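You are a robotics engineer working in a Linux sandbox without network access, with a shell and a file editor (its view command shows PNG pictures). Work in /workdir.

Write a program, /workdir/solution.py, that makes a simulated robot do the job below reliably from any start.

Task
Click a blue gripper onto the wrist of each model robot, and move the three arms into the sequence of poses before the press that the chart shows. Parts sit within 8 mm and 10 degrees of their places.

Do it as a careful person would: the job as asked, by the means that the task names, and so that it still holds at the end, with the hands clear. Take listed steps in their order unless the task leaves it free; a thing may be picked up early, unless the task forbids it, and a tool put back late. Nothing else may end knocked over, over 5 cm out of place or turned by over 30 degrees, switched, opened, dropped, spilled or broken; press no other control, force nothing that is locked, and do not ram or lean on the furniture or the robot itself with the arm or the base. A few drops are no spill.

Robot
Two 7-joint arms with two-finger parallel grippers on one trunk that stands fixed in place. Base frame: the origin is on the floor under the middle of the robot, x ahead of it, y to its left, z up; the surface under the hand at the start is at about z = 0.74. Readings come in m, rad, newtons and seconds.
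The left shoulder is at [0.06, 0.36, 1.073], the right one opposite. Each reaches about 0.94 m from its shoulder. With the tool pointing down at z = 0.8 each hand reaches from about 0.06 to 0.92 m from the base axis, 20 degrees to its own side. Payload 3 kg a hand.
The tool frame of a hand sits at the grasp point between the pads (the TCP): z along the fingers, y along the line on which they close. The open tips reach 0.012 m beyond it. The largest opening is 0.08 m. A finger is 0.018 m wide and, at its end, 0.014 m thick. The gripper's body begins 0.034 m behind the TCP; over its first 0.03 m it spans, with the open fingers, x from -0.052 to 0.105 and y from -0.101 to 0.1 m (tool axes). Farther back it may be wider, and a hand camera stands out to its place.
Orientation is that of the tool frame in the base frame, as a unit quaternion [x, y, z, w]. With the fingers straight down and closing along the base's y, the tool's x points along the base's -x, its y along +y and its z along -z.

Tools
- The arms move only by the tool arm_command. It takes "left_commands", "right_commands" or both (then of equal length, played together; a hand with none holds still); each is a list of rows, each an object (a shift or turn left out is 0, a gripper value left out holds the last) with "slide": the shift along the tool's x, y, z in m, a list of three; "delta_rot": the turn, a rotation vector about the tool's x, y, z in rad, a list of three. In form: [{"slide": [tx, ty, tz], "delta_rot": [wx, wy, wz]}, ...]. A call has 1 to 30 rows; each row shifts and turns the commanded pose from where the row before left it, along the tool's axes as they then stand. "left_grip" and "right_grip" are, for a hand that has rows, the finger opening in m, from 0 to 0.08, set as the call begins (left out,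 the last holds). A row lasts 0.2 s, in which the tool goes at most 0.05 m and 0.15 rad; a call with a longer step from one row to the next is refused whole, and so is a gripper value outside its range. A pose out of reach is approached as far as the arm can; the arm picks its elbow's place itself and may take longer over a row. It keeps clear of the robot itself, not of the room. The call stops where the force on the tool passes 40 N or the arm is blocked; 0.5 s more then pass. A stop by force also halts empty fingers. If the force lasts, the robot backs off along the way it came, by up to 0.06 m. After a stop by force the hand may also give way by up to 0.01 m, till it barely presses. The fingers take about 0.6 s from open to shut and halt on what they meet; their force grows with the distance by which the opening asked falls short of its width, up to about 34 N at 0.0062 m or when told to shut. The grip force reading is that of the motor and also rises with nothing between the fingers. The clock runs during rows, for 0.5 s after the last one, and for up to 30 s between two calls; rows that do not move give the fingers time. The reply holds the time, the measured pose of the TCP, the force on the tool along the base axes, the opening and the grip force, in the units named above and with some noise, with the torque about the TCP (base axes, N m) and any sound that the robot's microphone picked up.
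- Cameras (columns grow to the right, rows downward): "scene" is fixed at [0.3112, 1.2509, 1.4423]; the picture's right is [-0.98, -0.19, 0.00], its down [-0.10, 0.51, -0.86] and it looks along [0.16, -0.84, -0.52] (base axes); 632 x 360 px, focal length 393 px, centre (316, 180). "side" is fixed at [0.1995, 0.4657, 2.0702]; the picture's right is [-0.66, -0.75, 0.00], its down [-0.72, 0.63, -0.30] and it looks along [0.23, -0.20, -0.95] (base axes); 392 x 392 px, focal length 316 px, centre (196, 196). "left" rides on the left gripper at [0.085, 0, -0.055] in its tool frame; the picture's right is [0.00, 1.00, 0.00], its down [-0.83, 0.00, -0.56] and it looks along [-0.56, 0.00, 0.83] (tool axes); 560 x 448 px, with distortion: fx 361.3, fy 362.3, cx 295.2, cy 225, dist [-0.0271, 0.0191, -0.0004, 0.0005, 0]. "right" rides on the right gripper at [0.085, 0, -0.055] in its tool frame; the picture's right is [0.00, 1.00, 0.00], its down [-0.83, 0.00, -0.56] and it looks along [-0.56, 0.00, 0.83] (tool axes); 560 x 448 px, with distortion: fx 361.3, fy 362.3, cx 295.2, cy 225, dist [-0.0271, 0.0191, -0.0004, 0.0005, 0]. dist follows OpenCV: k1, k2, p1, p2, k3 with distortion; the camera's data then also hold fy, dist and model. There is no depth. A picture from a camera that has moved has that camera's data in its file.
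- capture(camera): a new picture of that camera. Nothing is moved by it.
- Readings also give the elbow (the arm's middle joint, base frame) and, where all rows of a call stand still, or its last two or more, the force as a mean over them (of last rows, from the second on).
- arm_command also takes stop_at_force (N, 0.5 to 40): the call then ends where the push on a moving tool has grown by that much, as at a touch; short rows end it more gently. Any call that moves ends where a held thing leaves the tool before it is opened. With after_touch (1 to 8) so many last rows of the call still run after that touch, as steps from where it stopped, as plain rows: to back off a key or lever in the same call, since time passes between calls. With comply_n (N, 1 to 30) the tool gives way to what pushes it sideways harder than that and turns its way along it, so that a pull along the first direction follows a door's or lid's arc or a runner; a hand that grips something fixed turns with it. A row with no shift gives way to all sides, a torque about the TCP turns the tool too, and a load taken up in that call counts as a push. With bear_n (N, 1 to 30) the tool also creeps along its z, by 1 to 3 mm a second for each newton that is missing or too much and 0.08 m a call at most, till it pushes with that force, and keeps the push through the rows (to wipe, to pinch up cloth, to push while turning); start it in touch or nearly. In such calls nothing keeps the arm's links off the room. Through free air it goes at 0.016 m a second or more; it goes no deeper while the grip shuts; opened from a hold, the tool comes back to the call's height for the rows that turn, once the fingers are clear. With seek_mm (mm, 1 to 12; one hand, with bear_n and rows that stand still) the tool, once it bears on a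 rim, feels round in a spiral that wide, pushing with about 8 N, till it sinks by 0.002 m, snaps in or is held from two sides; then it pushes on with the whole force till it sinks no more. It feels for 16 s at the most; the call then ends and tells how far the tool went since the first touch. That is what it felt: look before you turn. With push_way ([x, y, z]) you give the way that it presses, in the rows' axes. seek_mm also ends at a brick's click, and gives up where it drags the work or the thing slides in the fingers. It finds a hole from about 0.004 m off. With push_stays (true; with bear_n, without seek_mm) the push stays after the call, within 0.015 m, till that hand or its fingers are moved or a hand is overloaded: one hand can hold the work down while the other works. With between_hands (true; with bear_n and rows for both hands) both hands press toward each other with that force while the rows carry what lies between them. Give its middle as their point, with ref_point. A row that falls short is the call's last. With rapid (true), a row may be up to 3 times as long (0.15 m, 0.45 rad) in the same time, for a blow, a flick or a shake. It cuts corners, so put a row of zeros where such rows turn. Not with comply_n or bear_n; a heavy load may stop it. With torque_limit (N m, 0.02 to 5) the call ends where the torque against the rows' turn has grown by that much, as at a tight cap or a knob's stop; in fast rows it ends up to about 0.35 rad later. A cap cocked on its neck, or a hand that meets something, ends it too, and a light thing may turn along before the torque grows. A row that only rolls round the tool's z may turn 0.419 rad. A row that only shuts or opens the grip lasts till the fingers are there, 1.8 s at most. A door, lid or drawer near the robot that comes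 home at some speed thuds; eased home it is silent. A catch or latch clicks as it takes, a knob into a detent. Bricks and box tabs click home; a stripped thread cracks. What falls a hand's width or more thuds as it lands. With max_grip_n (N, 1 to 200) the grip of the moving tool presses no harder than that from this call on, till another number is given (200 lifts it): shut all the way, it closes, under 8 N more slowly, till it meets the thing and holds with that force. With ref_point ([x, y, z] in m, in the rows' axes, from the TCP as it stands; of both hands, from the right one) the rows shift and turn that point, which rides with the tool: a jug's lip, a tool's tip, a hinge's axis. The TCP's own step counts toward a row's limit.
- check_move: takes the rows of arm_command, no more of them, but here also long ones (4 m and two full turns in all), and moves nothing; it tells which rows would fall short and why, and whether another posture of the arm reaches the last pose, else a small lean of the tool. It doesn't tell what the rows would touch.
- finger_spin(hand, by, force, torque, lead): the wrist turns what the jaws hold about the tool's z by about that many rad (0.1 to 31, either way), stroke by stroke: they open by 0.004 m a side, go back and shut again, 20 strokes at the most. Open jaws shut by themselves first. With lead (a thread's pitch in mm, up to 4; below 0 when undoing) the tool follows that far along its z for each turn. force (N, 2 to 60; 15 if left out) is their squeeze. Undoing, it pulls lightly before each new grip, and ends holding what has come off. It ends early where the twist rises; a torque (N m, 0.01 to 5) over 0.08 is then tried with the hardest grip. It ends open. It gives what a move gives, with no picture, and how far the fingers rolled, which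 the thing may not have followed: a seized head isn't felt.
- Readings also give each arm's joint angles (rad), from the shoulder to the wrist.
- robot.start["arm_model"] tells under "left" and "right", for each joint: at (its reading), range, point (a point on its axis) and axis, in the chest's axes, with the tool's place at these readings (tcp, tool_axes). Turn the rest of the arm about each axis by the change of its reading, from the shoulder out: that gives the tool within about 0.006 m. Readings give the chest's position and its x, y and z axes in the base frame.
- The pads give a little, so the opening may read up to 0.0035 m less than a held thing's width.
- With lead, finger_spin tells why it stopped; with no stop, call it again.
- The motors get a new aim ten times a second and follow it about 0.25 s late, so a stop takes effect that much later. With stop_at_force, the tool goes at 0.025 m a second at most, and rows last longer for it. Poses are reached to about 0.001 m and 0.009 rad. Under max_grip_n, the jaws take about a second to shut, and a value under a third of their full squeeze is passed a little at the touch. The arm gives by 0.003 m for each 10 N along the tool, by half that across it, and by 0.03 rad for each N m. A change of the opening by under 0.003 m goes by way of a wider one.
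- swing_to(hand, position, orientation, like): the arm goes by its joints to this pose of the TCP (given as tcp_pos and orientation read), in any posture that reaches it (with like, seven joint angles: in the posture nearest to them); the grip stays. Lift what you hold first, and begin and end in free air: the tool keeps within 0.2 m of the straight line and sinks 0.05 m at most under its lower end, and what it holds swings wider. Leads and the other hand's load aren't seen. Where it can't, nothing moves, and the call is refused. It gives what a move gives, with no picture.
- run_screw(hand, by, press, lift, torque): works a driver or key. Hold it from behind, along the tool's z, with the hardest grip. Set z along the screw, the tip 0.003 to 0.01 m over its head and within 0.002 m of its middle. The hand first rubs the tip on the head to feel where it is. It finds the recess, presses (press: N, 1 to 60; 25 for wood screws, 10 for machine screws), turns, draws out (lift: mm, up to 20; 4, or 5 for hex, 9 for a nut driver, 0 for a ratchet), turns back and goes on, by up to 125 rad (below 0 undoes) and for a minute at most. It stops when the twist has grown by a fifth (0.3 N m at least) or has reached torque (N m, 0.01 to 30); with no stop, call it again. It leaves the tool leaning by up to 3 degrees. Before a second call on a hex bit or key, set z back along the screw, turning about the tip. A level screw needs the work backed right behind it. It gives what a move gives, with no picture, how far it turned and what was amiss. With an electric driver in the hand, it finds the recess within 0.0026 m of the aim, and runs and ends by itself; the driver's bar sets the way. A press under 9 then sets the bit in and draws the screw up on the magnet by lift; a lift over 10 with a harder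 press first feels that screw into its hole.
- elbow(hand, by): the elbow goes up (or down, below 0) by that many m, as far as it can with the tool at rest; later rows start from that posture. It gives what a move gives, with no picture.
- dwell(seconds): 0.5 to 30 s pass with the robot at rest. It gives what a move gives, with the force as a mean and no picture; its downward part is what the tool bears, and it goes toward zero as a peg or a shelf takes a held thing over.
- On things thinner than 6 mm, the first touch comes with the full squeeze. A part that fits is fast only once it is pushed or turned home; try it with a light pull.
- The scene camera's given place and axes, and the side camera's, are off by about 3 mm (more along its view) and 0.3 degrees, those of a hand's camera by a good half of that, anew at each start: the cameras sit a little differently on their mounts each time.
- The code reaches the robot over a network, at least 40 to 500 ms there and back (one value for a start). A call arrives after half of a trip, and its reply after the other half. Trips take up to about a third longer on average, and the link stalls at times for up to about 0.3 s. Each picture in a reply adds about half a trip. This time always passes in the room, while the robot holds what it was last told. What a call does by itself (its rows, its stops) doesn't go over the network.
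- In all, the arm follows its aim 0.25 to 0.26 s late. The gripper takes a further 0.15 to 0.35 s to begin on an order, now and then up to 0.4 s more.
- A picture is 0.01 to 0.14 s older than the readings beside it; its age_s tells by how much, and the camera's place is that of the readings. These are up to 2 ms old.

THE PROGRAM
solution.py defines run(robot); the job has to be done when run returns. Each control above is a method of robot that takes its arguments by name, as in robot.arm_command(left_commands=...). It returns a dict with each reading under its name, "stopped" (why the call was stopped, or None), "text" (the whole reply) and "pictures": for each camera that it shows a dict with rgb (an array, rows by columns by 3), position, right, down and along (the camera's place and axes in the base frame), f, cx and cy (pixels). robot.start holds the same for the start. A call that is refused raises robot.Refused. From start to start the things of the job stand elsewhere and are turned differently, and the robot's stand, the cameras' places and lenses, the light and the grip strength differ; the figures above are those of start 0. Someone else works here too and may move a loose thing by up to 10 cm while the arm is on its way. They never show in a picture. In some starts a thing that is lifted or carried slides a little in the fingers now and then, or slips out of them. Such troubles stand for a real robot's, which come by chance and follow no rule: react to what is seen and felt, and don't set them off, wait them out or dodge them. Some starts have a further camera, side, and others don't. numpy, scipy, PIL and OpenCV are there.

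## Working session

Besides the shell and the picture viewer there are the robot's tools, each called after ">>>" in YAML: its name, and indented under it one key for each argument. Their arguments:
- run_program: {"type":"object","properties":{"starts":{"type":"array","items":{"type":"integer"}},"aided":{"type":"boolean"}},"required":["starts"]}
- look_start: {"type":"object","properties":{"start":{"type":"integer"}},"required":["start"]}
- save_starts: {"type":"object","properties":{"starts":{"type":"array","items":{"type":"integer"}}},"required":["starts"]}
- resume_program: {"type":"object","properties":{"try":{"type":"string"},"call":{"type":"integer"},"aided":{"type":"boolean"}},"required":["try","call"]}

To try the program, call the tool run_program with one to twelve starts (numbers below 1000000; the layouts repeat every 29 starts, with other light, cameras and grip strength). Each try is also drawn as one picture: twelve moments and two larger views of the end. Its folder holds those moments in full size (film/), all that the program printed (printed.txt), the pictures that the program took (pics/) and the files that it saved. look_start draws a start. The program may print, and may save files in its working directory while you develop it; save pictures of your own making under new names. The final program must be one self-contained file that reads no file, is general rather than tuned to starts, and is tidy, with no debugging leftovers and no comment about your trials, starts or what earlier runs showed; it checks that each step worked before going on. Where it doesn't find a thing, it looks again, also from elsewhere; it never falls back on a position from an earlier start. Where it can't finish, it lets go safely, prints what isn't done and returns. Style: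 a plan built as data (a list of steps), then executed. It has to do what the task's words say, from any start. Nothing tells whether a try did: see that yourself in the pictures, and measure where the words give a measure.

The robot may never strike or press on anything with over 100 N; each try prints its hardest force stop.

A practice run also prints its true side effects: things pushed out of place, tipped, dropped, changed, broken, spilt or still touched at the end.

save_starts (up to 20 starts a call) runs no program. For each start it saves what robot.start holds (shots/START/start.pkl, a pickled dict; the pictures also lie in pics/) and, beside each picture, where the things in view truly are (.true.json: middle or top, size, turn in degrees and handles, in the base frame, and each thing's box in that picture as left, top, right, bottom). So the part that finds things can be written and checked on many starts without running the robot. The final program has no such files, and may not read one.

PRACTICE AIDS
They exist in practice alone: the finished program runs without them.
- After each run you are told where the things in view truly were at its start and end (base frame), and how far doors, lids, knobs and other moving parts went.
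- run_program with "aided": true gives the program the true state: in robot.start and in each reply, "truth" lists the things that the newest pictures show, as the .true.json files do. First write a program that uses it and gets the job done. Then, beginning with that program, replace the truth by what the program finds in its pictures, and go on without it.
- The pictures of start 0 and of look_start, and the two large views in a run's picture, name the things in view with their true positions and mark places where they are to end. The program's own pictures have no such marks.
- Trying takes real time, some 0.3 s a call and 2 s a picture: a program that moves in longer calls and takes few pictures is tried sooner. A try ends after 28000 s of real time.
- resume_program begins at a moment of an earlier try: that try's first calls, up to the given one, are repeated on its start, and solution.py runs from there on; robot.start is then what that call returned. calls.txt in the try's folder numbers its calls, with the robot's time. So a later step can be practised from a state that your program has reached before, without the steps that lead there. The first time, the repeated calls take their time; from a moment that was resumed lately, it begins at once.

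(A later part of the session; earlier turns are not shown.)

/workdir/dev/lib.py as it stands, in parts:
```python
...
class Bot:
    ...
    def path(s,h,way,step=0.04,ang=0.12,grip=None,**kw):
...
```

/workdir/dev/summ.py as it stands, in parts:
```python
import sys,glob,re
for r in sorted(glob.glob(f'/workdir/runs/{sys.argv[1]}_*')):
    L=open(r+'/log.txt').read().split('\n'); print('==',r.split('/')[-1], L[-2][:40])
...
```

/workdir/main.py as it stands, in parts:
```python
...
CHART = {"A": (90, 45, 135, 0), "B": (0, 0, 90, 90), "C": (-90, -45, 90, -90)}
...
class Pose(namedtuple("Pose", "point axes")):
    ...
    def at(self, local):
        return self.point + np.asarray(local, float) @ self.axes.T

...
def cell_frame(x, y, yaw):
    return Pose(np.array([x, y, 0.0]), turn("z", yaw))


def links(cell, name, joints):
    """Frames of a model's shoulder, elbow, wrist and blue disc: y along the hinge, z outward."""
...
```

>>> run_program:
  starts: [2002,2023,2026,2027,2018,2005,2004,2012,2019,2025]

```text
start 2002: the program ran to its end; ended at 967 s after 479 calls; force stops 0; side effects: none; picture: runs/024_start2002/film.png
truly, at the start (base frame, m): blue model gripper middle [0.58, 0.25, 0.753], turned -40.0 degrees; blue model gripper middle [0.334, 0.161, 0.753], turned -166.0 degrees; blue model gripper middle [0.576, 0.065, 0.753], turned -7.0 degrees; middle model robot wrist middle [0.47, 0.465, 0.932], turned to -90.0 degrees (shut -90.0, open 90.0); middle model robot forearm middle [0.395, 0.465, 0.923], turned to 135.0 degrees (shut 45.0, open 135.0); left model robot wrist middle [0.47, 0.665, 0.932], turned to -90.0 degrees (shut -90.0, open 90.0); left model robot forearm middle [0.395, 0.665, 0.923], turned to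 135.0 degrees (shut 45.0, open 135.0); middle model robot upper arm middle [0.421, 0.465, 0.867], turned to -45.0 degrees (shut -45.0, open 45.0); left model robot upper arm middle [0.421, 0.665, 0.867], turned to -45.0 degrees (shut -45.0, open 45.0); right model robot wrist middle [0.47, 0.265, 0.932], turned to -90.0 degrees (shut -90.0, open 90.0); right model robot forearm middle [0.395, 0.265, 0.923], turned to 135.0 degrees (shut 45.0, open 135.0); middle model robot turret middle [0.447, 0.465, 0.8], turned to -0.0 degrees (shut -90.0, open 90.0); right model robot upper arm middle [0.421, 0.265, 0.867], turned to -45.0 degrees (shut -45.0, open 45.0); left model robot turret middle [0.447, 0.665, 0.8], turned to -0.0 degrees (shut -90.0, open 90.0); right model robot turret middle [0.447, 0.265, 0.8], turned to -0.0 degrees (shut -90.0, open 90.0)
truly, at the end (base frame, m): blue model gripper middle [0.45, 0.302, 1.024], turned -140.0 degrees; blue model gripper middle [0.45, 0.75, 0.78], turned 75.0 degrees; blue model gripper middle [0.554, 0.465, 0.92], turned -126.0 degrees; middle model robot forearm middle [0.479, 0.465, 0.958], turned to 90.5 degrees (shut 45.0, open 135.0); left model robot forearm middle [0.45, 0.75, 0.893], turned to 135.0 degrees (shut 45.0, open 135.0); left model robot upper arm middle [0.45, 0.694, 0.867], turned to 45.0 degrees (shut -45.0, open 45.0); middle model robot wrist middle [0.554, 0.465, 0.949], turned to 90.0 degrees (shut -90.0, open 90.0); middle model robot upper arm middle [0.45, 0.465, 0.878], turned to -0.4 degrees (shut -45.0, open 45.0); right model robot forearm middle [0.45, 0.329, 0.944], turned to 90.3 degrees (shut 45.0, open 135.0); right model robot wrist middle [0.45, 0.281, 1.003], turned to -90.0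 degrees (shut -90.0, open 90.0); left model robot turret middle [0.45, 0.662, 0.8], turned to 90.0 degrees (shut -90.0, open 90.0); left model robot wrist middle [0.45, 0.75, 0.809], turned to 0.0 degrees (shut -90.0, open 90.0); middle model robot turret middle [0.447, 0.465, 0.8], turned to 0.2 degrees (shut -90.0, open 90.0); brown sample box left side middle [0.335, -0.457, 0.741], turned to -0.0 degrees (shut 90.0, open 0.0); brown sample box left front ear middle [0.335, -0.567, 0.741], turned to -0.0 degrees (shut 90.0, open 0.0); brown sample box middle [0.44, -0.457, 0.741], turned 0.0 degrees
truly, parts that move: middle model robot wrist turns from -90 (shut) to 90 (open) degrees: -90 at the start, -90 to 90 on the way, 90 at the end; middle model robot forearm turns from 45 (shut) to 135 (open) degrees: 135 at the start, 45.2 to 135 on the way, 90.5 at the end; left model robot wrist turns from -90 (shut) to 90 (open) degrees: -90 at the start, -90 to 1.1 on the way, 0 at the end; left model robot forearm turns from 45 (shut) to 135 (open) degrees: 135 at the start, 134.9 to 135 on the way, 135 at the end; middle model robot upper arm turns from -45 (shut) to 45 (open) degrees: -45 at the start, -45 to -0.4 on the way, -0.4 at the end; left model robot upper arm turns from -45 (shut) to 45 (open) degrees: -45 at the start, -45 to 45 on the way, 45 at the end; right model robot wrist turns from -90 (shut) to 90 (open) degrees: -90 at the start, -90 to -89.2 on the way, -90 at the end; right model robot forearm turns from 45 (shut) to 135 (open) degrees: 135 at the start, 90.3 to 135 on the way, 90.3 at the end
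Gripper for A: the gripper is no longer where it was seen.
All three models carry a blue gripper and stand as the chart shows.

start 2023: the program ran to its end; ended at 762 s after 439 calls; force stops 0; side effects: none; picture: runs/024_start2023/film.png
truly, at the start (base frame, m): blue model gripper middle [0.355, -0.012, 0.753], turned -123.0 degrees; blue model gripper middle [0.761, 0.028, 0.753], turned 95.0 degrees; blue model gripper middle [0.453, -0.153, 0.753], turned -20.0 degrees; middle model robot wrist middle [0.52, 0.265, 0.932], turned to -90.0 degrees (shut -90.0, open 90.0); left model robot wrist middle [0.52, 0.465, 0.932], turned to -90.0 degrees (shut -90.0, open 90.0); middle model robot forearm middle [0.445, 0.265, 0.923], turned to 135.0 degrees (shut 45.0, open 135.0); left model robot forearm middle [0.445, 0.465, 0.923], turned to 135.0 degrees (shut 45.0, open 135.0); middle model robot upper arm middle [0.471, 0.265, 0.867], turned to -45.0 degrees (shut -45.0, open 45.0); left model robot upper arm middle [0.471, 0.465, 0.867], turned to -45.0 degrees (shut -45.0, open 45.0); right model robot forearm middle [0.445, 0.065, 0.923], turned to 135.0 degrees (shut 45.0, open 135.0); middle model robot turret middle [0.497, 0.265, 0.8], turned to -0.0 degrees (shut -90.0, open 90.0); left model robot turret middle [0.497, 0.465, 0.8], turned to -0.0 degrees (shut -90.0, open 90.0); right model robot upper arm middle [0.471, 0.065, 0.867], turned to -45.0 degrees (shut -45.0, open 45.0)
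truly, at the end (base frame, m): blue model gripper middle [0.5, 0.55, 0.78], turned 35.0 degrees; blue model gripper middle [0.5, 0.102, 1.024], turned 3.0 degrees; blue model gripper middle [0.605, 0.265, 0.918], turned -114.0 degrees; left model robot forearm middle [0.5, 0.55, 0.893], turned to 135.0 degrees (shut 45.0, open 135.0); left model robot upper arm middle [0.5, 0.494, 0.867], turned to 44.8 degrees (shut -45.0, open 45.0); left model robot wrist middle [0.5, 0.55, 0.809], turned to 0.1 degrees (shut -90.0, open 90.0); left model robot turret middle [0.5, 0.462, 0.8], turned to 90.0 degrees (shut -90.0, open 90.0); brown sample box left back ear middle [0.386, -0.547, 0.741], turned to 0.0 degrees (shut 90.0, open 0.0); brown sample box left lid wing middle [0.396, -0.439, 0.741], turned to 0.0 degrees (shut 90.0, open 0.0)
truly, parts that move: middle model robot wrist turns from -90 (shut) to 90 (open) degrees: -90 at the start, -90 to 90 on the way, 90 at the end; left model robot wrist turns from -90 (shut) to 90 (open) degrees: -90 at the start, -90 to 0.3 on the way, 0.1 at the end; middle model robot forearm turns from 45 (shut) to 135 (open) degrees: 135 at the start, 45 to 135 on the way, 90.4 at the end; left model robot forearm turns from 45 (shut) to 135 (open) degrees: 135 at the start, 134.6 to 135 on the way, 135 at the end; middle model robot upper arm turns from -45 (shut) to 45 (open) degrees: -45 at the start, -45 to 0.4 on the way, 0.4 at the end; left model robot upper arm turns from -45 (shut) to 45 (open) degrees: -45 at the start, -45 to 44.8 on the way, 44.8 at the end; right model robot forearm turns from 45 (shut) to 135 (open) degrees: 135 at the start, 90.3 to 135 on the way, 90.4 at the end; middle model robot turret turns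 from -90 (shut) to 90 (open) degrees: -0 at the start, -1.1 to 0.5 on the way, -0.2 at the end
All three models carry a blue gripper and stand as the chart shows.

start 2026: the program ran to its end; ended at 914 s after 445 calls; force stops 0; side effects: none; picture: runs/024_start2026/film.png
truly, at the start (base frame, m): blue model gripper middle [0.344, -0.035, 0.753], turned -174.0 degrees; blue model gripper middle [0.506, -0.064, 0.753], turned -154.0 degrees; blue model gripper middle [0.699, 0.111, 0.753], turned -154.0 degrees; middle model robot wrist middle [0.52, 0.315, 0.932], turned to -90.0 degrees (shut -90.0, open 90.0); middle model robot forearm middle [0.445, 0.315, 0.923], turned to 135.0 degrees (shut 45.0, open 135.0); left model robot wrist middle [0.52, 0.515, 0.932], turned to -90.0 degrees (shut -90.0, open 90.0); middle model robot upper arm middle [0.471, 0.315, 0.867], turned to -45.0 degrees (shut -45.0, open 45.0); right model robot wrist middle [0.52, 0.115, 0.932], turned to -90.0 degrees (shut -90.0, open 90.0); left model robot forearm middle [0.445, 0.515, 0.923], turned to 135.0 degrees (shut 45.0, open 135.0); right model robot forearm middle [0.445, 0.115, 0.923], turned to 135.0 degrees (shut 45.0, open 135.0); middle model robot turret middle [0.497, 0.315, 0.8], turned to -0.0 degrees (shut -90.0, open 90.0); left model robot upper arm middle [0.471, 0.515, 0.867], turned to -45.0 degrees (shut -45.0, open 45.0); right model robot upper arm middle [0.471, 0.115, 0.867], turned to -45.0 degrees (shut -45.0, open 45.0); left model robot turret middle [0.497, 0.515, 0.8], turned to -0.0 degrees (shut -90.0, open 90.0); right model robot turret middle [0.497, 0.115, 0.8], turned to -0.0 degrees (shut -90.0, open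 90.0)
truly, at the end (base frame, m): blue model gripper middle [0.5, 0.6, 0.78], turned 85.0 degrees; blue model gripper middle [0.604, 0.315, 0.92], turned 19.0 degrees; blue model gripper middle [0.5, 0.152, 1.024], turned 125.0 degrees; left model robot forearm middle [0.5, 0.6, 0.893], turned to 135.0 degrees (shut 45.0, open 135.0); left model robot upper arm middle [0.5, 0.544, 0.867], turned to 45.0 degrees (shut -45.0, open 45.0); left model robot wrist middle [0.5, 0.6, 0.809], turned to 0.1 degrees (shut -90.0, open 90.0); middle model robot forearm middle [0.529, 0.315, 0.958], turned to 90.4 degrees (shut 45.0, open 135.0); left model robot turret middle [0.5, 0.512, 0.8], turned to 89.7 degrees (shut -90.0, open 90.0); brown sample box left back ear middle [0.386, -0.497, 0.741], turned to 0.0 degrees (shut 90.0, open 0.0)
truly, parts that move: middle model robot wrist turns from -90 (shut) to 90 (open) degrees: -90 at the start, -90 to 90 on the way, 90 at the end; middle model robot forearm turns from 45 (shut) to 135 (open) degrees: 135 at the start, 45 to 135 on the way, 90.4 at the end; left model robot wrist turns from -90 (shut) to 90 (open) degrees: -90 at the start, -90 to 1.2 on the way, 0.1 at the end; middle model robot upper arm turns from -45 (shut) to 45 (open) degrees: -45 at the start, -45 to -0.4 on the way, -0.4 at the end; right model robot wrist turns from -90 (shut) to 90 (open) degrees: -90 at the start, -90 to -89.3 on the way, -90 at the end; left model robot forearm turns from 45 (shut) to 135 (open) degrees: 135 at the start, 134.8 to 135 on the way, 135 at the end; right model robot forearm turns from 45 (shut) to 135 (open) degrees: 135 at the start, 89.8 to 135 on the way, 89.9 at the end; middle model robot turret turns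 from -90 (shut) to 90 (open) degrees: -0 at the start, -1 to 0.4 on the way, -0.3 at the end
All three models carry a blue gripper and stand as the chart shows.

start 2027: the program ran to its end; ended at 741 s after 429 calls; force stops 0; side effects: none; picture: runs/024_start2027/film.png
truly, at the start (base frame, m): blue model gripper middle [0.606, -0.062, 0.753], turned 55.0 degrees; blue model gripper middle [0.569, -0.196, 0.753], turned -98.0 degrees; blue model gripper middle [0.602, 0.062, 0.753], turned 149.0 degrees; middle model robot wrist middle [0.47, 0.265, 0.932], turned to -90.0 degrees (shut -90.0, open 90.0); middle model robot forearm middle [0.395, 0.265, 0.923], turned to 135.0 degrees (shut 45.0, open 135.0); left model robot wrist middle [0.47, 0.465, 0.932], turned to -90.0 degrees (shut -90.0, open 90.0); right model robot wrist middle [0.47, 0.065, 0.932], turned to -90.0 degrees (shut -90.0, open 90.0); middle model robot upper arm middle [0.421, 0.265, 0.867], turned to -45.0 degrees (shut -45.0, open 45.0); left model robot forearm middle [0.395, 0.465, 0.923], turned to 135.0 degrees (shut 45.0, open 135.0); right model robot forearm middle [0.395, 0.065, 0.923], turned to 135.0 degrees (shut 45.0, open 135.0); middle model robot turret middle [0.447, 0.265, 0.8], turned to -0.0 degrees (shut -90.0, open 90.0); left model robot upper arm middle [0.421, 0.465, 0.867], turned to -45.0 degrees (shut -45.0, open 45.0); right model robot upper arm middle [0.421, 0.065, 0.867], turned to -45.0 degrees (shut -45.0, open 45.0); left model robot turret middle [0.447, 0.465, 0.8], turned to -0.0 degrees (shut -90.0, open 90.0); right model robot turret middle [0.447, 0.065, 0.8], turned to -0.0 degrees (shut -90.0, open 90.0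)
truly, at the end (base frame, m): blue model gripper middle [0.45, 0.55, 0.78], turned -144.0 degrees; blue model gripper middle [0.554, 0.265, 0.92], turned -133.0 degrees; blue model gripper middle [0.45, 0.102, 1.024], turned 50.0 degrees; left model robot forearm middle [0.45, 0.55, 0.893], turned to 135.0 degrees (shut 45.0, open 135.0); left model robot upper arm middle [0.45, 0.494, 0.867], turned to 45.0 degrees (shut -45.0, open 45.0); left model robot wrist middle [0.45, 0.55, 0.809], turned to 0.1 degrees (shut -90.0, open 90.0); left model robot turret middle [0.45, 0.462, 0.8], turned to 89.6 degrees (shut -90.0, open 90.0); middle model robot forearm middle [0.479, 0.265, 0.958], turned to 90.4 degrees (shut 45.0, open 135.0); brown sample box left back ear middle [0.336, -0.547, 0.741], turned to 0.0 degrees (shut 90.0, open 0.0); brown sample box left lid wing middle [0.346, -0.439, 0.741], turned to 0.0 degrees (shut 90.0, open 0.0)
truly, parts that move: middle model robot wrist turns from -90 (shut) to 90 (open) degrees: -90 at the start, -90 to 90 on the way, 90 at the end; middle model robot forearm turns from 45 (shut) to 135 (open) degrees: 135 at the start, 45 to 135 on the way, 90.4 at the end; left model robot wrist turns from -90 (shut) to 90 (open) degrees: -90 at the start, -90 to 0.6 on the way, 0.1 at the end; right model robot wrist turns from -90 (shut) to 90 (open) degrees: -90 at the start, -90 to -89.3 on the way, -90 at the end; middle model robot upper arm turns from -45 (shut) to 45 (open) degrees: -45 at the start, -45 to -0.4 on the way, -0.4 at the end; left model robot forearm turns from 45 (shut) to 135 (open) degrees: 135 at the start, 134.7 to 135 on the way, 135 at the end; right model robot forearm turns from 45 (shut)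 to 135 (open) degrees: 135 at the start, 90.4 to 135 on the way, 90.4 at the end; middle model robot turret turns from -90 (shut) to 90 (open) degrees: -0 at the start, -0.7 to 1.5 on the way, 0.2 at the end
All three models carry a blue gripper and stand as the chart shows.

start 2018: the program ran to its end; ended at 807 s after 449 calls; force stops 0; side effects: none; picture: runs/024_start2018/film.png
truly, at the start (base frame, m): blue model gripper middle [0.494, -0.072, 0.753], turned -1.0 degrees; blue model gripper middle [0.403, -0.158, 0.753], turned -124.0 degrees; blue model gripper middle [0.619, -0.069, 0.753], turned 83.0 degrees; middle model robot forearm middle [0.495, 0.265, 0.923], turned to 135.0 degrees (shut 45.0, open 135.0); middle model robot wrist middle [0.57, 0.265, 0.932], turned to -90.0 degrees (shut -90.0, open 90.0); right model robot forearm middle [0.495, 0.065, 0.923], turned to 135.0 degrees (shut 45.0, open 135.0); middle model robot upper arm middle [0.521, 0.265, 0.867], turned to -45.0 degrees (shut -45.0, open 45.0); right model robot wrist middle [0.57, 0.065, 0.932], turned to -90.0 degrees (shut -90.0, open 90.0); left model robot forearm middle [0.495, 0.465, 0.923], turned to 135.0 degrees (shut 45.0, open 135.0); left model robot wrist middle [0.57, 0.465, 0.932], turned to -90.0 degrees (shut -90.0, open 90.0); right model robot upper arm middle [0.521, 0.065, 0.867], turned to -45.0 degrees (shut -45.0, open 45.0); left model robot upper arm middle [0.521, 0.465, 0.867], turned to -45.0 degrees (shut -45.0, open 45.0); middle model robot turret middle [0.547, 0.265, 0.8], turned to -0.0 degrees (shut -90.0, open 90.0)
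truly, at the end (base frame, m): blue model gripper middle [0.655, 0.265, 0.919], turned 166.0 degrees; blue model gripper middle [0.55, 0.102, 1.024], turned 151.0 degrees; blue model gripper middle [0.55, 0.55, 0.78], turned -173.0 degrees; left model robot forearm middle [0.55, 0.55, 0.893], turned to 135.0 degrees (shut 45.0, open 135.0); left model robot upper arm middle [0.55, 0.494, 0.867], turned to 45.0 degrees (shut -45.0, open 45.0); left model robot wrist middle [0.55, 0.55, 0.809], turned to 0.1 degrees (shut -90.0, open 90.0)
truly, parts that move: middle model robot forearm turns from 45 (shut) to 135 (open) degrees: 135 at the start, 45.1 to 135 on the way, 90.2 at the end; middle model robot wrist turns from -90 (shut) to 90 (open) degrees: -90 at the start, -90 to 90 on the way, 90 at the end; right model robot forearm turns from 45 (shut) to 135 (open) degrees: 135 at the start, 89.5 to 135 on the way, 90 at the end; middle model robot upper arm turns from -45 (shut) to 45 (open) degrees: -45 at the start, -45 to -0.1 on the way, -0.1 at the end; right model robot wrist turns from -90 (shut) to 90 (open) degrees: -90 at the start, -90 to -88.6 on the way, -90 at the end; left model robot forearm turns from 45 (shut) to 135 (open) degrees: 135 at the start, 134.8 to 135 on the way, 135 at the end; left model robot wrist turns from -90 (shut) to 90 (open) degrees: -90 at the start, -90 to 0.5 on the way, 0.1 at the end; right model robot upper arm turns from -45 (shut) to 45 (open) degrees: -45 at the start, -45 to -44.8 on the way, -44.8 at the end
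Gripper for C: the gripper is no longer where it was seen.
All three models carry a blue gripper and stand as the chart shows.

start 2005: the program ran to its end; ended at 864 s after 486 calls; force stops 0; side effects: none; picture: runs/024_start2005/film.png
truly, at the start (base frame, m): blue model gripper middle [0.456, -0.226, 0.753], turned -49.0 degrees; blue model gripper middle [0.733, -0.207, 0.753], turned -59.0 degrees; blue model gripper middle [0.657, -0.291, 0.753], turned -66.0 degrees; middle model robot wrist middle [0.62, 0.115, 0.932], turned to -90.0 degrees (shut -90.0, open 90.0); middle model robot forearm middle [0.545, 0.115, 0.923], turned to 135.0 degrees (shut 45.0, open 135.0); middle model robot upper arm middle [0.571, 0.115, 0.867], turned to -45.0 degrees (shut -45.0, open 45.0); left model robot wrist middle [0.62, 0.315, 0.932], turned to -90.0 degrees (shut -90.0, open 90.0); right model robot wrist middle [0.62, -0.085, 0.932], turned to -90.0 degrees (shut -90.0, open 90.0); right model robot forearm middle [0.545, -0.085, 0.923], turned to 135.0 degrees (shut 45.0, open 135.0); left model robot forearm middle [0.545, 0.315, 0.923], turned to 135.0 degrees (shut 45.0, open 135.0); right model robot upper arm middle [0.571, -0.085, 0.867], turned to -45.0 degrees (shut -45.0, open 45.0); left model robot upper arm middle [0.571, 0.315, 0.867], turned to -45.0 degrees (shut -45.0, open 45.0); middle model robot turret middle [0.597, 0.115, 0.8], turned to -0.0 degrees (shut -90.0, open 90.0); brown sample box lid flap middle [0.59, -0.493, 0.741], turned to 0.0 degrees (shut 90.0, open 0.0); right model robot turret middle [0.597, -0.085, 0.8], turned to -0.0 degrees (shut -90.0, open 90.0); left model robot turret middle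 [0.597, 0.315, 0.8], turned to -0.0 degrees (shut -90.0, open 90.0)
truly, at the end (base frame, m): blue model gripper middle [0.6, 0.4, 0.78], turned -42.0 degrees; blue model gripper middle [0.704, 0.115, 0.92], turned -128.0 degrees; blue model gripper middle [0.6, -0.047, 1.024], turned -163.0 degrees; left model robot forearm middle [0.6, 0.4, 0.893], turned to 135.0 degrees (shut 45.0, open 135.0)
truly, parts that move: middle model robot wrist turns from -90 (shut) to 90 (open) degrees: -90 at the start, -90 to 90 on the way, 90 at the end; middle model robot forearm turns from 45 (shut) to 135 (open) degrees: 135 at the start, 45.2 to 135 on the way, 90.3 at the end; middle model robot upper arm turns from -45 (shut) to 45 (open) degrees: -45 at the start, -45 to -0.3 on the way, -0.3 at the end; left model robot wrist turns from -90 (shut) to 90 (open) degrees: -90 at the start, -90 to 0.6 on the way, 0.1 at the end; right model robot wrist turns from -90 (shut) to 90 (open) degrees: -90 at the start, -90 to -88.6 on the way, -90 at the end; right model robot forearm turns from 45 (shut) to 135 (open) degrees: 135 at the start, 89.7 to 135 on the way, 89.8 at the end; left model robot forearm turns from 45 (shut) to 135 (open) degrees: 135 at the start, 134.8 to 135 on the way, 135 at the end; right model robot upper arm turns from -45 (shut) to 45 (open) degrees: -45 at the start, -45 to -44.9 on the way, -45 at the end
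All three models carry a blue gripper and stand as the chart shows.

start 2004: the program ran to its end; ended at 754 s after 429 calls; force stops 0; side effects: none; picture: runs/024_start2004/film.png
truly, at the start (base frame, m): blue model gripper middle [0.7, -0.112, 0.753], turned -177.0 degrees; blue model gripper middle [0.453, -0.027, 0.753], turned -138.0 degrees; blue model gripper middle [0.563, -0.211, 0.753], turned -39.0 degrees; middle model robot wrist middle [0.62, 0.215, 0.932], turned to -90.0 degrees (shut -90.0, open 90.0); middle model robot forearm middle [0.545, 0.215, 0.923], turned to 135.0 degrees (shut 45.0, open 135.0); right model robot wrist middle [0.62, 0.015, 0.932], turned to -90.0 degrees (shut -90.0, open 90.0); right model robot forearm middle [0.545, 0.015, 0.923], turned to 135.0 degrees (shut 45.0, open 135.0); middle model robot upper arm middle [0.571, 0.215, 0.867], turned to -45.0 degrees (shut -45.0, open 45.0); left model robot wrist middle [0.62, 0.415, 0.932], turned to -90.0 degrees (shut -90.0, open 90.0); left model robot forearm middle [0.545, 0.415, 0.923], turned to 135.0 degrees (shut 45.0, open 135.0); right model robot upper arm middle [0.571, 0.015, 0.867], turned to -45.0 degrees (shut -45.0, open 45.0); middle model robot turret middle [0.597, 0.215, 0.8], turned to -0.0 degrees (shut -90.0, open 90.0); left model robot upper arm middle [0.571, 0.415, 0.867], turned to -45.0 degrees (shut -45.0, open 45.0); brown sample box lid flap middle [0.59, -0.392, 0.741], turned to 0.0 degrees (shut 90.0, open 0.0); right model robot turret middle [0.597, 0.015, 0.8], turned to -0.0 degrees (shut -90.0, open 90.0)
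truly, at the end (base frame, m): blue model gripper middle [0.6, 0.053, 1.024], turned 95.0 degrees; blue model gripper middle [0.705, 0.215, 0.919], turned -44.0 degrees; blue model gripper middle [0.6, 0.5, 0.78], turned -50.0 degrees; left model robot forearm middle [0.6, 0.5, 0.893], turned to 135.0 degrees (shut 45.0, open 135.0); left model robot upper arm middle [0.6, 0.444, 0.867], turned to 45.0 degrees (shut -45.0, open 45.0)
truly, parts that move: middle model robot wrist turns from -90 (shut) to 90 (open) degrees: -90 at the start, -90 to 90 on the way, 90 at the end; middle model robot forearm turns from 45 (shut) to 135 (open) degrees: 135 at the start, 45.3 to 135 on the way, 90.4 at the end; right model robot wrist turns from -90 (shut) to 90 (open) degrees: -90 at the start, -90 to -89.2 on the way, -90 at the end; right model robot forearm turns from 45 (shut) to 135 (open) degrees: 135 at the start, 90.1 to 135 on the way, 90.1 at the end; middle model robot upper arm turns from -45 (shut) to 45 (open) degrees: -45 at the start, -45 to -0.1 on the way, -0.1 at the end; left model robot wrist turns from -90 (shut) to 90 (open) degrees: -90 at the start, -90 to 0.3 on the way, 0.1 at the end; left model robot forearm turns from 45 (shut) to 135 (open) degrees: 135 at the start, 135 to 135 on the way, 135 at the end; right model robot upper arm turns from -45 (shut) to 45 (open) degrees: -45 at the start, -45 to -45 on the way, -45 at the end
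All three models carry a blue gripper and stand as the chart shows.

start 2012: the program ran to its end; ended at 980 s after 461 calls; force stops 0; side effects: none; picture: runs/024_start2012/film.png
truly, at the start (base frame, m): blue model gripper middle [0.763, -0.082, 0.753], turned -115.0 degrees; blue model gripper middle [0.482, -0.181, 0.753], turned 22.0 degrees; blue model gripper middle [0.756, -0.177, 0.753], turned -36.0 degrees; middle model robot wrist middle [0.62, 0.215, 0.932], turned to -90.0 degrees (shut -90.0, open 90.0); middle model robot forearm middle [0.545, 0.215, 0.923], turned to 135.0 degrees (shut 45.0, open 135.0); left model robot wrist middle [0.62, 0.415, 0.932], turned to -90.0 degrees (shut -90.0, open 90.0); left model robot forearm middle [0.545, 0.415, 0.923], turned to 135.0 degrees (shut 45.0, open 135.0); middle model robot upper arm middle [0.571, 0.215, 0.867], turned to -45.0 degrees (shut -45.0, open 45.0); right model robot wrist middle [0.62, 0.015, 0.932], turned to -90.0 degrees (shut -90.0, open 90.0); right model robot forearm middle [0.545, 0.015, 0.923], turned to 135.0 degrees (shut 45.0, open 135.0); left model robot upper arm middle [0.571, 0.415, 0.867], turned to -45.0 degrees (shut -45.0, open 45.0); middle model robot turret middle [0.597, 0.215, 0.8], turned to -0.0 degrees (shut -90.0, open 90.0); right model robot upper arm middle [0.571, 0.015, 0.867], turned to -45.0 degrees (shut -45.0, open 45.0); left model robot turret middle [0.597, 0.415, 0.8], turned to -0.0 degrees (shut -90.0, open 90.0)
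truly, at the end (base frame, m): blue model gripper middle [0.704, 0.215, 0.92], turned -67.0 degrees; blue model gripper middle [0.6, 0.5, 0.78], turned -110.0 degrees; blue model gripper middle [0.6, 0.052, 1.024], turned -136.0 degrees; left model robot forearm middle [0.6, 0.5, 0.893], turned to 135.0 degrees (shut 45.0, open 135.0); left model robot upper arm middle [0.6, 0.444, 0.867], turned to 44.9 degrees (shut -45.0, open 45.0)
truly, parts that move: middle model robot wrist turns from -90 (shut) to 90 (open) degrees: -90 at the start, -90 to 90 on the way, 90 at the end; middle model robot forearm turns from 45 (shut) to 135 (open) degrees: 135 at the start, 45.6 to 135 on the way, 90.4 at the end; left model robot wrist turns from -90 (shut) to 90 (open) degrees: -90 at the start, -90 to 0.8 on the way, 0.1 at the end; left model robot forearm turns from 45 (shut) to 135 (open) degrees: 135 at the start, 135 to 135 on the way, 135 at the end; middle model robot upper arm turns from -45 (shut) to 45 (open) degrees: -45 at the start, -45 to -0.4 on the way, -0.4 at the end; right model robot wrist turns from -90 (shut) to 90 (open) degrees: -90 at the start, -90 to -88.6 on the way, -90 at the end; right model robot forearm turns from 45 (shut) to 135 (open) degrees: 135 at the start, 90.3 to 135 on the way, 90.3 at the end; left model robot upper arm turns from -45 (shut) to 45 (open) degrees: -45 at the start, -45 to 44.9 on the way, 44.9 at the end
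All three models carry a blue gripper and stand as the chart shows.

start 2019: the program ran to its end; ended at 788 s after 429 calls; force stops 0; side effects: none; picture: runs/024_start2019/film.png
truly, at the start (base frame, m): blue model gripper middle [0.616, -0.206, 0.753], turned -85.0 degrees; blue model gripper middle [0.513, -0.356, 0.753], turned -90.0 degrees; blue model gripper middle [0.478, -0.284, 0.753], turned -26.0 degrees; middle model robot wrist middle [0.52, 0.115, 0.932], turned to -90.0 degrees (shut -90.0, open 90.0); right model robot wrist middle [0.52, -0.085, 0.932], turned to -90.0 degrees (shut -90.0, open 90.0); right model robot forearm middle [0.445, -0.085, 0.923], turned to 135.0 degrees (shut 45.0, open 135.0); middle model robot forearm middle [0.445, 0.115, 0.923], turned to 135.0 degrees (shut 45.0, open 135.0); right model robot upper arm middle [0.471, -0.085, 0.867], turned to -45.0 degrees (shut -45.0, open 45.0); middle model robot upper arm middle [0.471, 0.115, 0.867], turned to -45.0 degrees (shut -45.0, open 45.0); left model robot wrist middle [0.52, 0.315, 0.932], turned to -90.0 degrees (shut -90.0, open 90.0); left model robot forearm middle [0.445, 0.315, 0.923], turned to 135.0 degrees (shut 45.0, open 135.0); right model robot turret middle [0.497, -0.085, 0.8], turned to -0.0 degrees (shut -90.0, open 90.0); middle model robot turret middle [0.497, 0.115, 0.8], turned to -0.0 degrees (shut -90.0, open 90.0)
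truly, at the end (base frame, m): blue model gripper middle [0.604, 0.115, 0.92], turned -100.0 degrees; blue model gripper middle [0.5, -0.048, 1.024], turned -179.0 degrees; blue model gripper middle [0.5, 0.4, 0.78], turned -63.0 degrees; left model robot forearm middle [0.5, 0.4, 0.893], turned to 135.0 degrees (shut 45.0, open 135.0); left model robot upper arm middle [0.5, 0.344, 0.867], turned to 44.9 degrees (shut -45.0, open 45.0); brown sample box left lid wing middle [0.396, -0.589, 0.741], turned to 0.0 degrees (shut 90.0, open 0.0)
truly, parts that move: middle model robot wrist turns from -90 (shut) to 90 (open) degrees: -90 at the start, -90 to 90 on the way, 90 at the end; right model robot wrist turns from -90 (shut) to 90 (open) degrees: -90 at the start, -90 to -89.2 on the way, -90 at the end; right model robot forearm turns from 45 (shut) to 135 (open) degrees: 135 at the start, 90.4 to 135 on the way, 90.4 at the end; middle model robot forearm turns from 45 (shut) to 135 (open) degrees: 135 at the start, 45 to 135 on the way, 90.4 at the end; right model robot upper arm turns from -45 (shut) to 45 (open) degrees: -45 at the start, -45 to -44.9 on the way, -45 at the end; middle model robot upper arm turns from -45 (shut) to 45 (open) degrees: -45 at the start, -45 to -0.3 on the way, -0.3 at the end; left model robot wrist turns from -90 (shut) to 90 (open) degrees: -90 at the start, -90 to 1.1 on the way, 0.1 at the end; left model robot forearm turns from 45 (shut) to 135 (open) degrees: 135 at the start, 135 to 135 on the way, 135 at the end
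All three models carry a blue gripper and stand as the chart shows.

start 2025: the program ran to its end; ended at 1000 s after 456 calls; force stops 0; side effects: none; picture: runs/024_start2025/film.png
truly, at the start (base frame, m): blue model gripper middle [0.576, -0.348, 0.753], turned 177.0 degrees; blue model gripper middle [0.324, -0.285, 0.753], turned 86.0 degrees; blue model gripper middle [0.428, -0.213, 0.753], turned -172.0 degrees; middle model robot wrist middle [0.47, 0.115, 0.932], turned to -90.0 degrees (shut -90.0, open 90.0); right model robot wrist middle [0.47, -0.085, 0.932], turned to -90.0 degrees (shut -90.0, open 90.0); middle model robot forearm middle [0.395, 0.115, 0.923], turned to 135.0 degrees (shut 45.0, open 135.0); right model robot forearm middle [0.395, -0.085, 0.923], turned to 135.0 degrees (shut 45.0, open 135.0); middle model robot upper arm middle [0.421, 0.115, 0.867], turned to -45.0 degrees (shut -45.0, open 45.0); right model robot upper arm middle [0.421, -0.085, 0.867], turned to -45.0 degrees (shut -45.0, open 45.0); left model robot wrist middle [0.47, 0.315, 0.932], turned to -90.0 degrees (shut -90.0, open 90.0)
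truly, at the end (base frame, m): blue model gripper middle [0.45, -0.047, 1.024], turned 87.0 degrees; blue model gripper middle [0.555, 0.115, 0.918], turned 48.0 degrees; blue model gripper middle [0.45, 0.4, 0.78], turned 81.0 degrees; left model robot forearm middle [0.45, 0.4, 0.893], turned to 135.0 degrees (shut 45.0, open 135.0); left model robot upper arm middle [0.45, 0.344, 0.867], turned to 45.0 degrees (shut -45.0, open 45.0); left model robot wrist middle [0.45, 0.4, 0.809], turned to 0.0 degrees (shut -90.0, open 90.0); brown sample box left lid wing middle [0.346, -0.589, 0.741], turned to 0.0 degrees (shut 90.0, open 0.0); brown sample box lid flap middle [0.44, -0.492, 0.741], turned to 0.0 degrees (shut 90.0, open 0.0)
truly, parts that move: middle model robot wrist turns from -90 (shut) to 90 (open) degrees: -90 at the start, -90 to 90 on the way, 90 at the end; right model robot wrist turns from -90 (shut) to 90 (open) degrees: -90 at the start, -90 to -88.3 on the way, -90 at the end; middle model robot forearm turns from 45 (shut) to 135 (open) degrees: 135 at the start, 45.4 to 135 on the way, 90.5 at the end; right model robot forearm turns from 45 (shut) to 135 (open) degrees: 135 at the start, 89.3 to 135 on the way, 90.1 at the end; middle model robot upper arm turns from -45 (shut) to 45 (open) degrees: -45 at the start, -45 to 0.3 on the way, 0.2 at the end; right model robot upper arm turns from -45 (shut) to 45 (open) degrees: -45 at the start, -45 to -45 on the way, -45 at the end; left model robot wrist turns from -90 (shut) to 90 (open) degrees: -90 at the start, -90 to 1.4 on the way, 0 at the end; brown sample box left lid wing turns from 90 (shut) to 0 (open) degrees: 0 at the start, 0 to 0 on the way, 0 at the end
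All three models carry a blue gripper and stand as the chart shows.
```

```bash
cd /workdir; cmp solution.py main.py && echo "solution.py is the final build"; ls runs/024_start2002 runs/024_start2002/film; head -c 600 runs/024_start2002/calls.txt; echo; for r in runs/024_*; do echo "$r snap=$(grep -c snap $r/calls.txt) thud=$(grep -c thud $r/calls.txt) left_tool=$(grep -c 'left the tool' $r/calls.txt) seek=$(grep -c seek_mm $r/calls.txt) | $(tr '\n' '|' < $r/printed.txt)"; done
python3 - <<'E'
import sys; sys.path.insert(0,'/workdir')
from main import *
# true gripper middles at the end, as reported by the run (A, B, C), with the true axis of model B
ends={2002:((.45,.465),(.45,.75,.78),(.554,.465,.92),(.45,.302,1.024)),
2023:((.5,.265),(.5,.55,.78),(.605,.265,.918),(.5,.102,1.024)),
2026:((.5,.315),(.5,.6,.78),(.604,.315,.92),(.5,.152,1.024)),
2027:((.45,.265),(.45,.55,.78),(.554,.265,.92),(.45,.102,1.024)),
2018:((.55,.265),(.55,.55,.78),(.655,.265,.919),(.55,.102,1.024)),
2005:((.6,.115),(.6,.4,.78),(.704,.115,.92),(.6,-.047,1.024)),
2004:((.6,.215),(.6,.5,.78),(.705,.215,.919),(.6,.053,1.024)),
2012:((.6,.215),(.6,.5,.78),(.704,.215,.92),(.6,.052,1.024)),
2019:((.5,.115),(.5,.4,.78),(.604,.115,.92),(.5,-.048,1.024)),
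2025:((.45,.115),(.45,.4,.78),(.555,.115,.918),(.45,-.047,1.024))}
for s,(b,*g) in ends.items():
    cell=cell_frame(*b,0)
    print(s,[round(1000*float(np.linalg.norm(links(cell,n,CHART[n])[3].at([0,0,-0.0035])-p)),1) for n,p in zip(CHART,g)],'mm from the chart pose')
import cv2,glob
ims=[]
for r in sorted(glob.glob('runs/024_*')):
    f=[x for x in sorted(glob.glob(r+'/film/*')) if x.endswith(('png','jpg'))]
    im=cv2.imread(r+'/film.png')[615:985,0:640]; cv2.putText(im,r[-4:],(8,28),0,1,(0,0,255),2); ims.append(cv2.resize(im,(560,324)))
ims+= [np.zeros_like(ims[0])]*2
cv2.imwrite('v/ends.png',np.vstack([np.hstack(ims[i:i+3]) for i in range(0,12,3)]))
E
```

```text
solution.py is the final build
runs/024_start2002:
calls.txt
film
film.png
pics
printed.txt
solution.py

runs/024_start2002/film:
00_0s.png
01_30s.png
02_74s.png
03_101s.png
04_174s.png
05_220s.png
06_312s.png
07_392s.png
08_486s.png
09_605s.png
10_835s.png
11_967s.png
1 0.2 s check_move
2 4.8 s arm_command
3 5.0 s check_move
4 7.2 s arm_command
5 7.4 s capture
6 7.9 s check_move
7 10.9 s arm_command
8 11.1 s check_move
9 14.7 s arm_command
10 14.9 s capture
11 21.9 s check_move
12 25.2 s arm_command
13 25.5 s capture
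14 25.9 s check_move
15 29.7 s arm_command
16 30.0 s capture
17 30.4 s check_move
18 34.2 s arm_command
19 34.5 s capture
20 36.2 s arm_command
21 39.6 s swing_to
22 39.8 s check_move
23 41.0 s arm_command
24 41.2 s check_move
25 44.8 s arm_command
26 45.1 s capture
27 45.6 s check_move
28 49.1 s arm_command
29 49.5 s capture
30 49.9 s check_mo
runs/024_start2002 snap=0 thud=0 left_tool=0 seek=0 | Gripper for A: the gripper is no longer where it was seen.|All three models carry a blue gripper and stand as the chart shows.|
runs/024_start2004 snap=0 thud=0 left_tool=0 seek=0 | All three models carry a blue gripper and stand as the chart shows.|
runs/024_start2005 snap=0 thud=0 left_tool=0 seek=0 | All three models carry a blue gripper and stand as the chart shows.|
runs/024_start2012 snap=0 thud=0 left_tool=0 seek=0 | All three models carry a blue gripper and stand as the chart shows.|
runs/024_start2018 snap=0 thud=0 left_tool=0 seek=0 | Gripper for C: the gripper is no longer where it was seen.|All three models carry a blue gripper and stand as the chart shows.|
runs/024_start2019 snap=0 thud=0 left_tool=0 seek=0 | All three models carry a blue gripper and stand as the chart shows.|
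runs/024_start2023 snap=0 thud=0 left_tool=0 seek=0 | All three models carry a blue gripper and stand as the chart shows.|
runs/024_start2025 snap=0 thud=0 left_tool=0 seek=0 | All three models carry a blue gripper and stand as the chart shows.|
runs/024_start2026 snap=0 thud=0 left_tool=0 seek=0 | All three models carry a blue gripper and stand as the chart shows.|
runs/024_start2027 snap=0 thud=0 left_tool=0 seek=0 | All three models carry a blue gripper and stand as the chart shows.|
2002 [0.2, 1.0, 0.5] mm from the chart pose
2023 [0.2, 2.0, 0.5] mm from the chart pose
2026 [0.2, 1.0, 0.5] mm from the chart pose
2027 [0.2, 1.0, 0.5] mm from the chart pose
2018 [0.2, 1.0, 0.5] mm from the chart pose
2005 [0.2, 1.0, 0.5] mm from the chart pose
2004 [0.2, 1.0, 0.5] mm from the chart pose
2012 [0.2, 1.0, 0.5] mm from the chart pose
2019 [0.2, 1.0, 0.5] mm from the chart pose
2025 [0.2, 2.0, 0.5] mm from the chart pose
```

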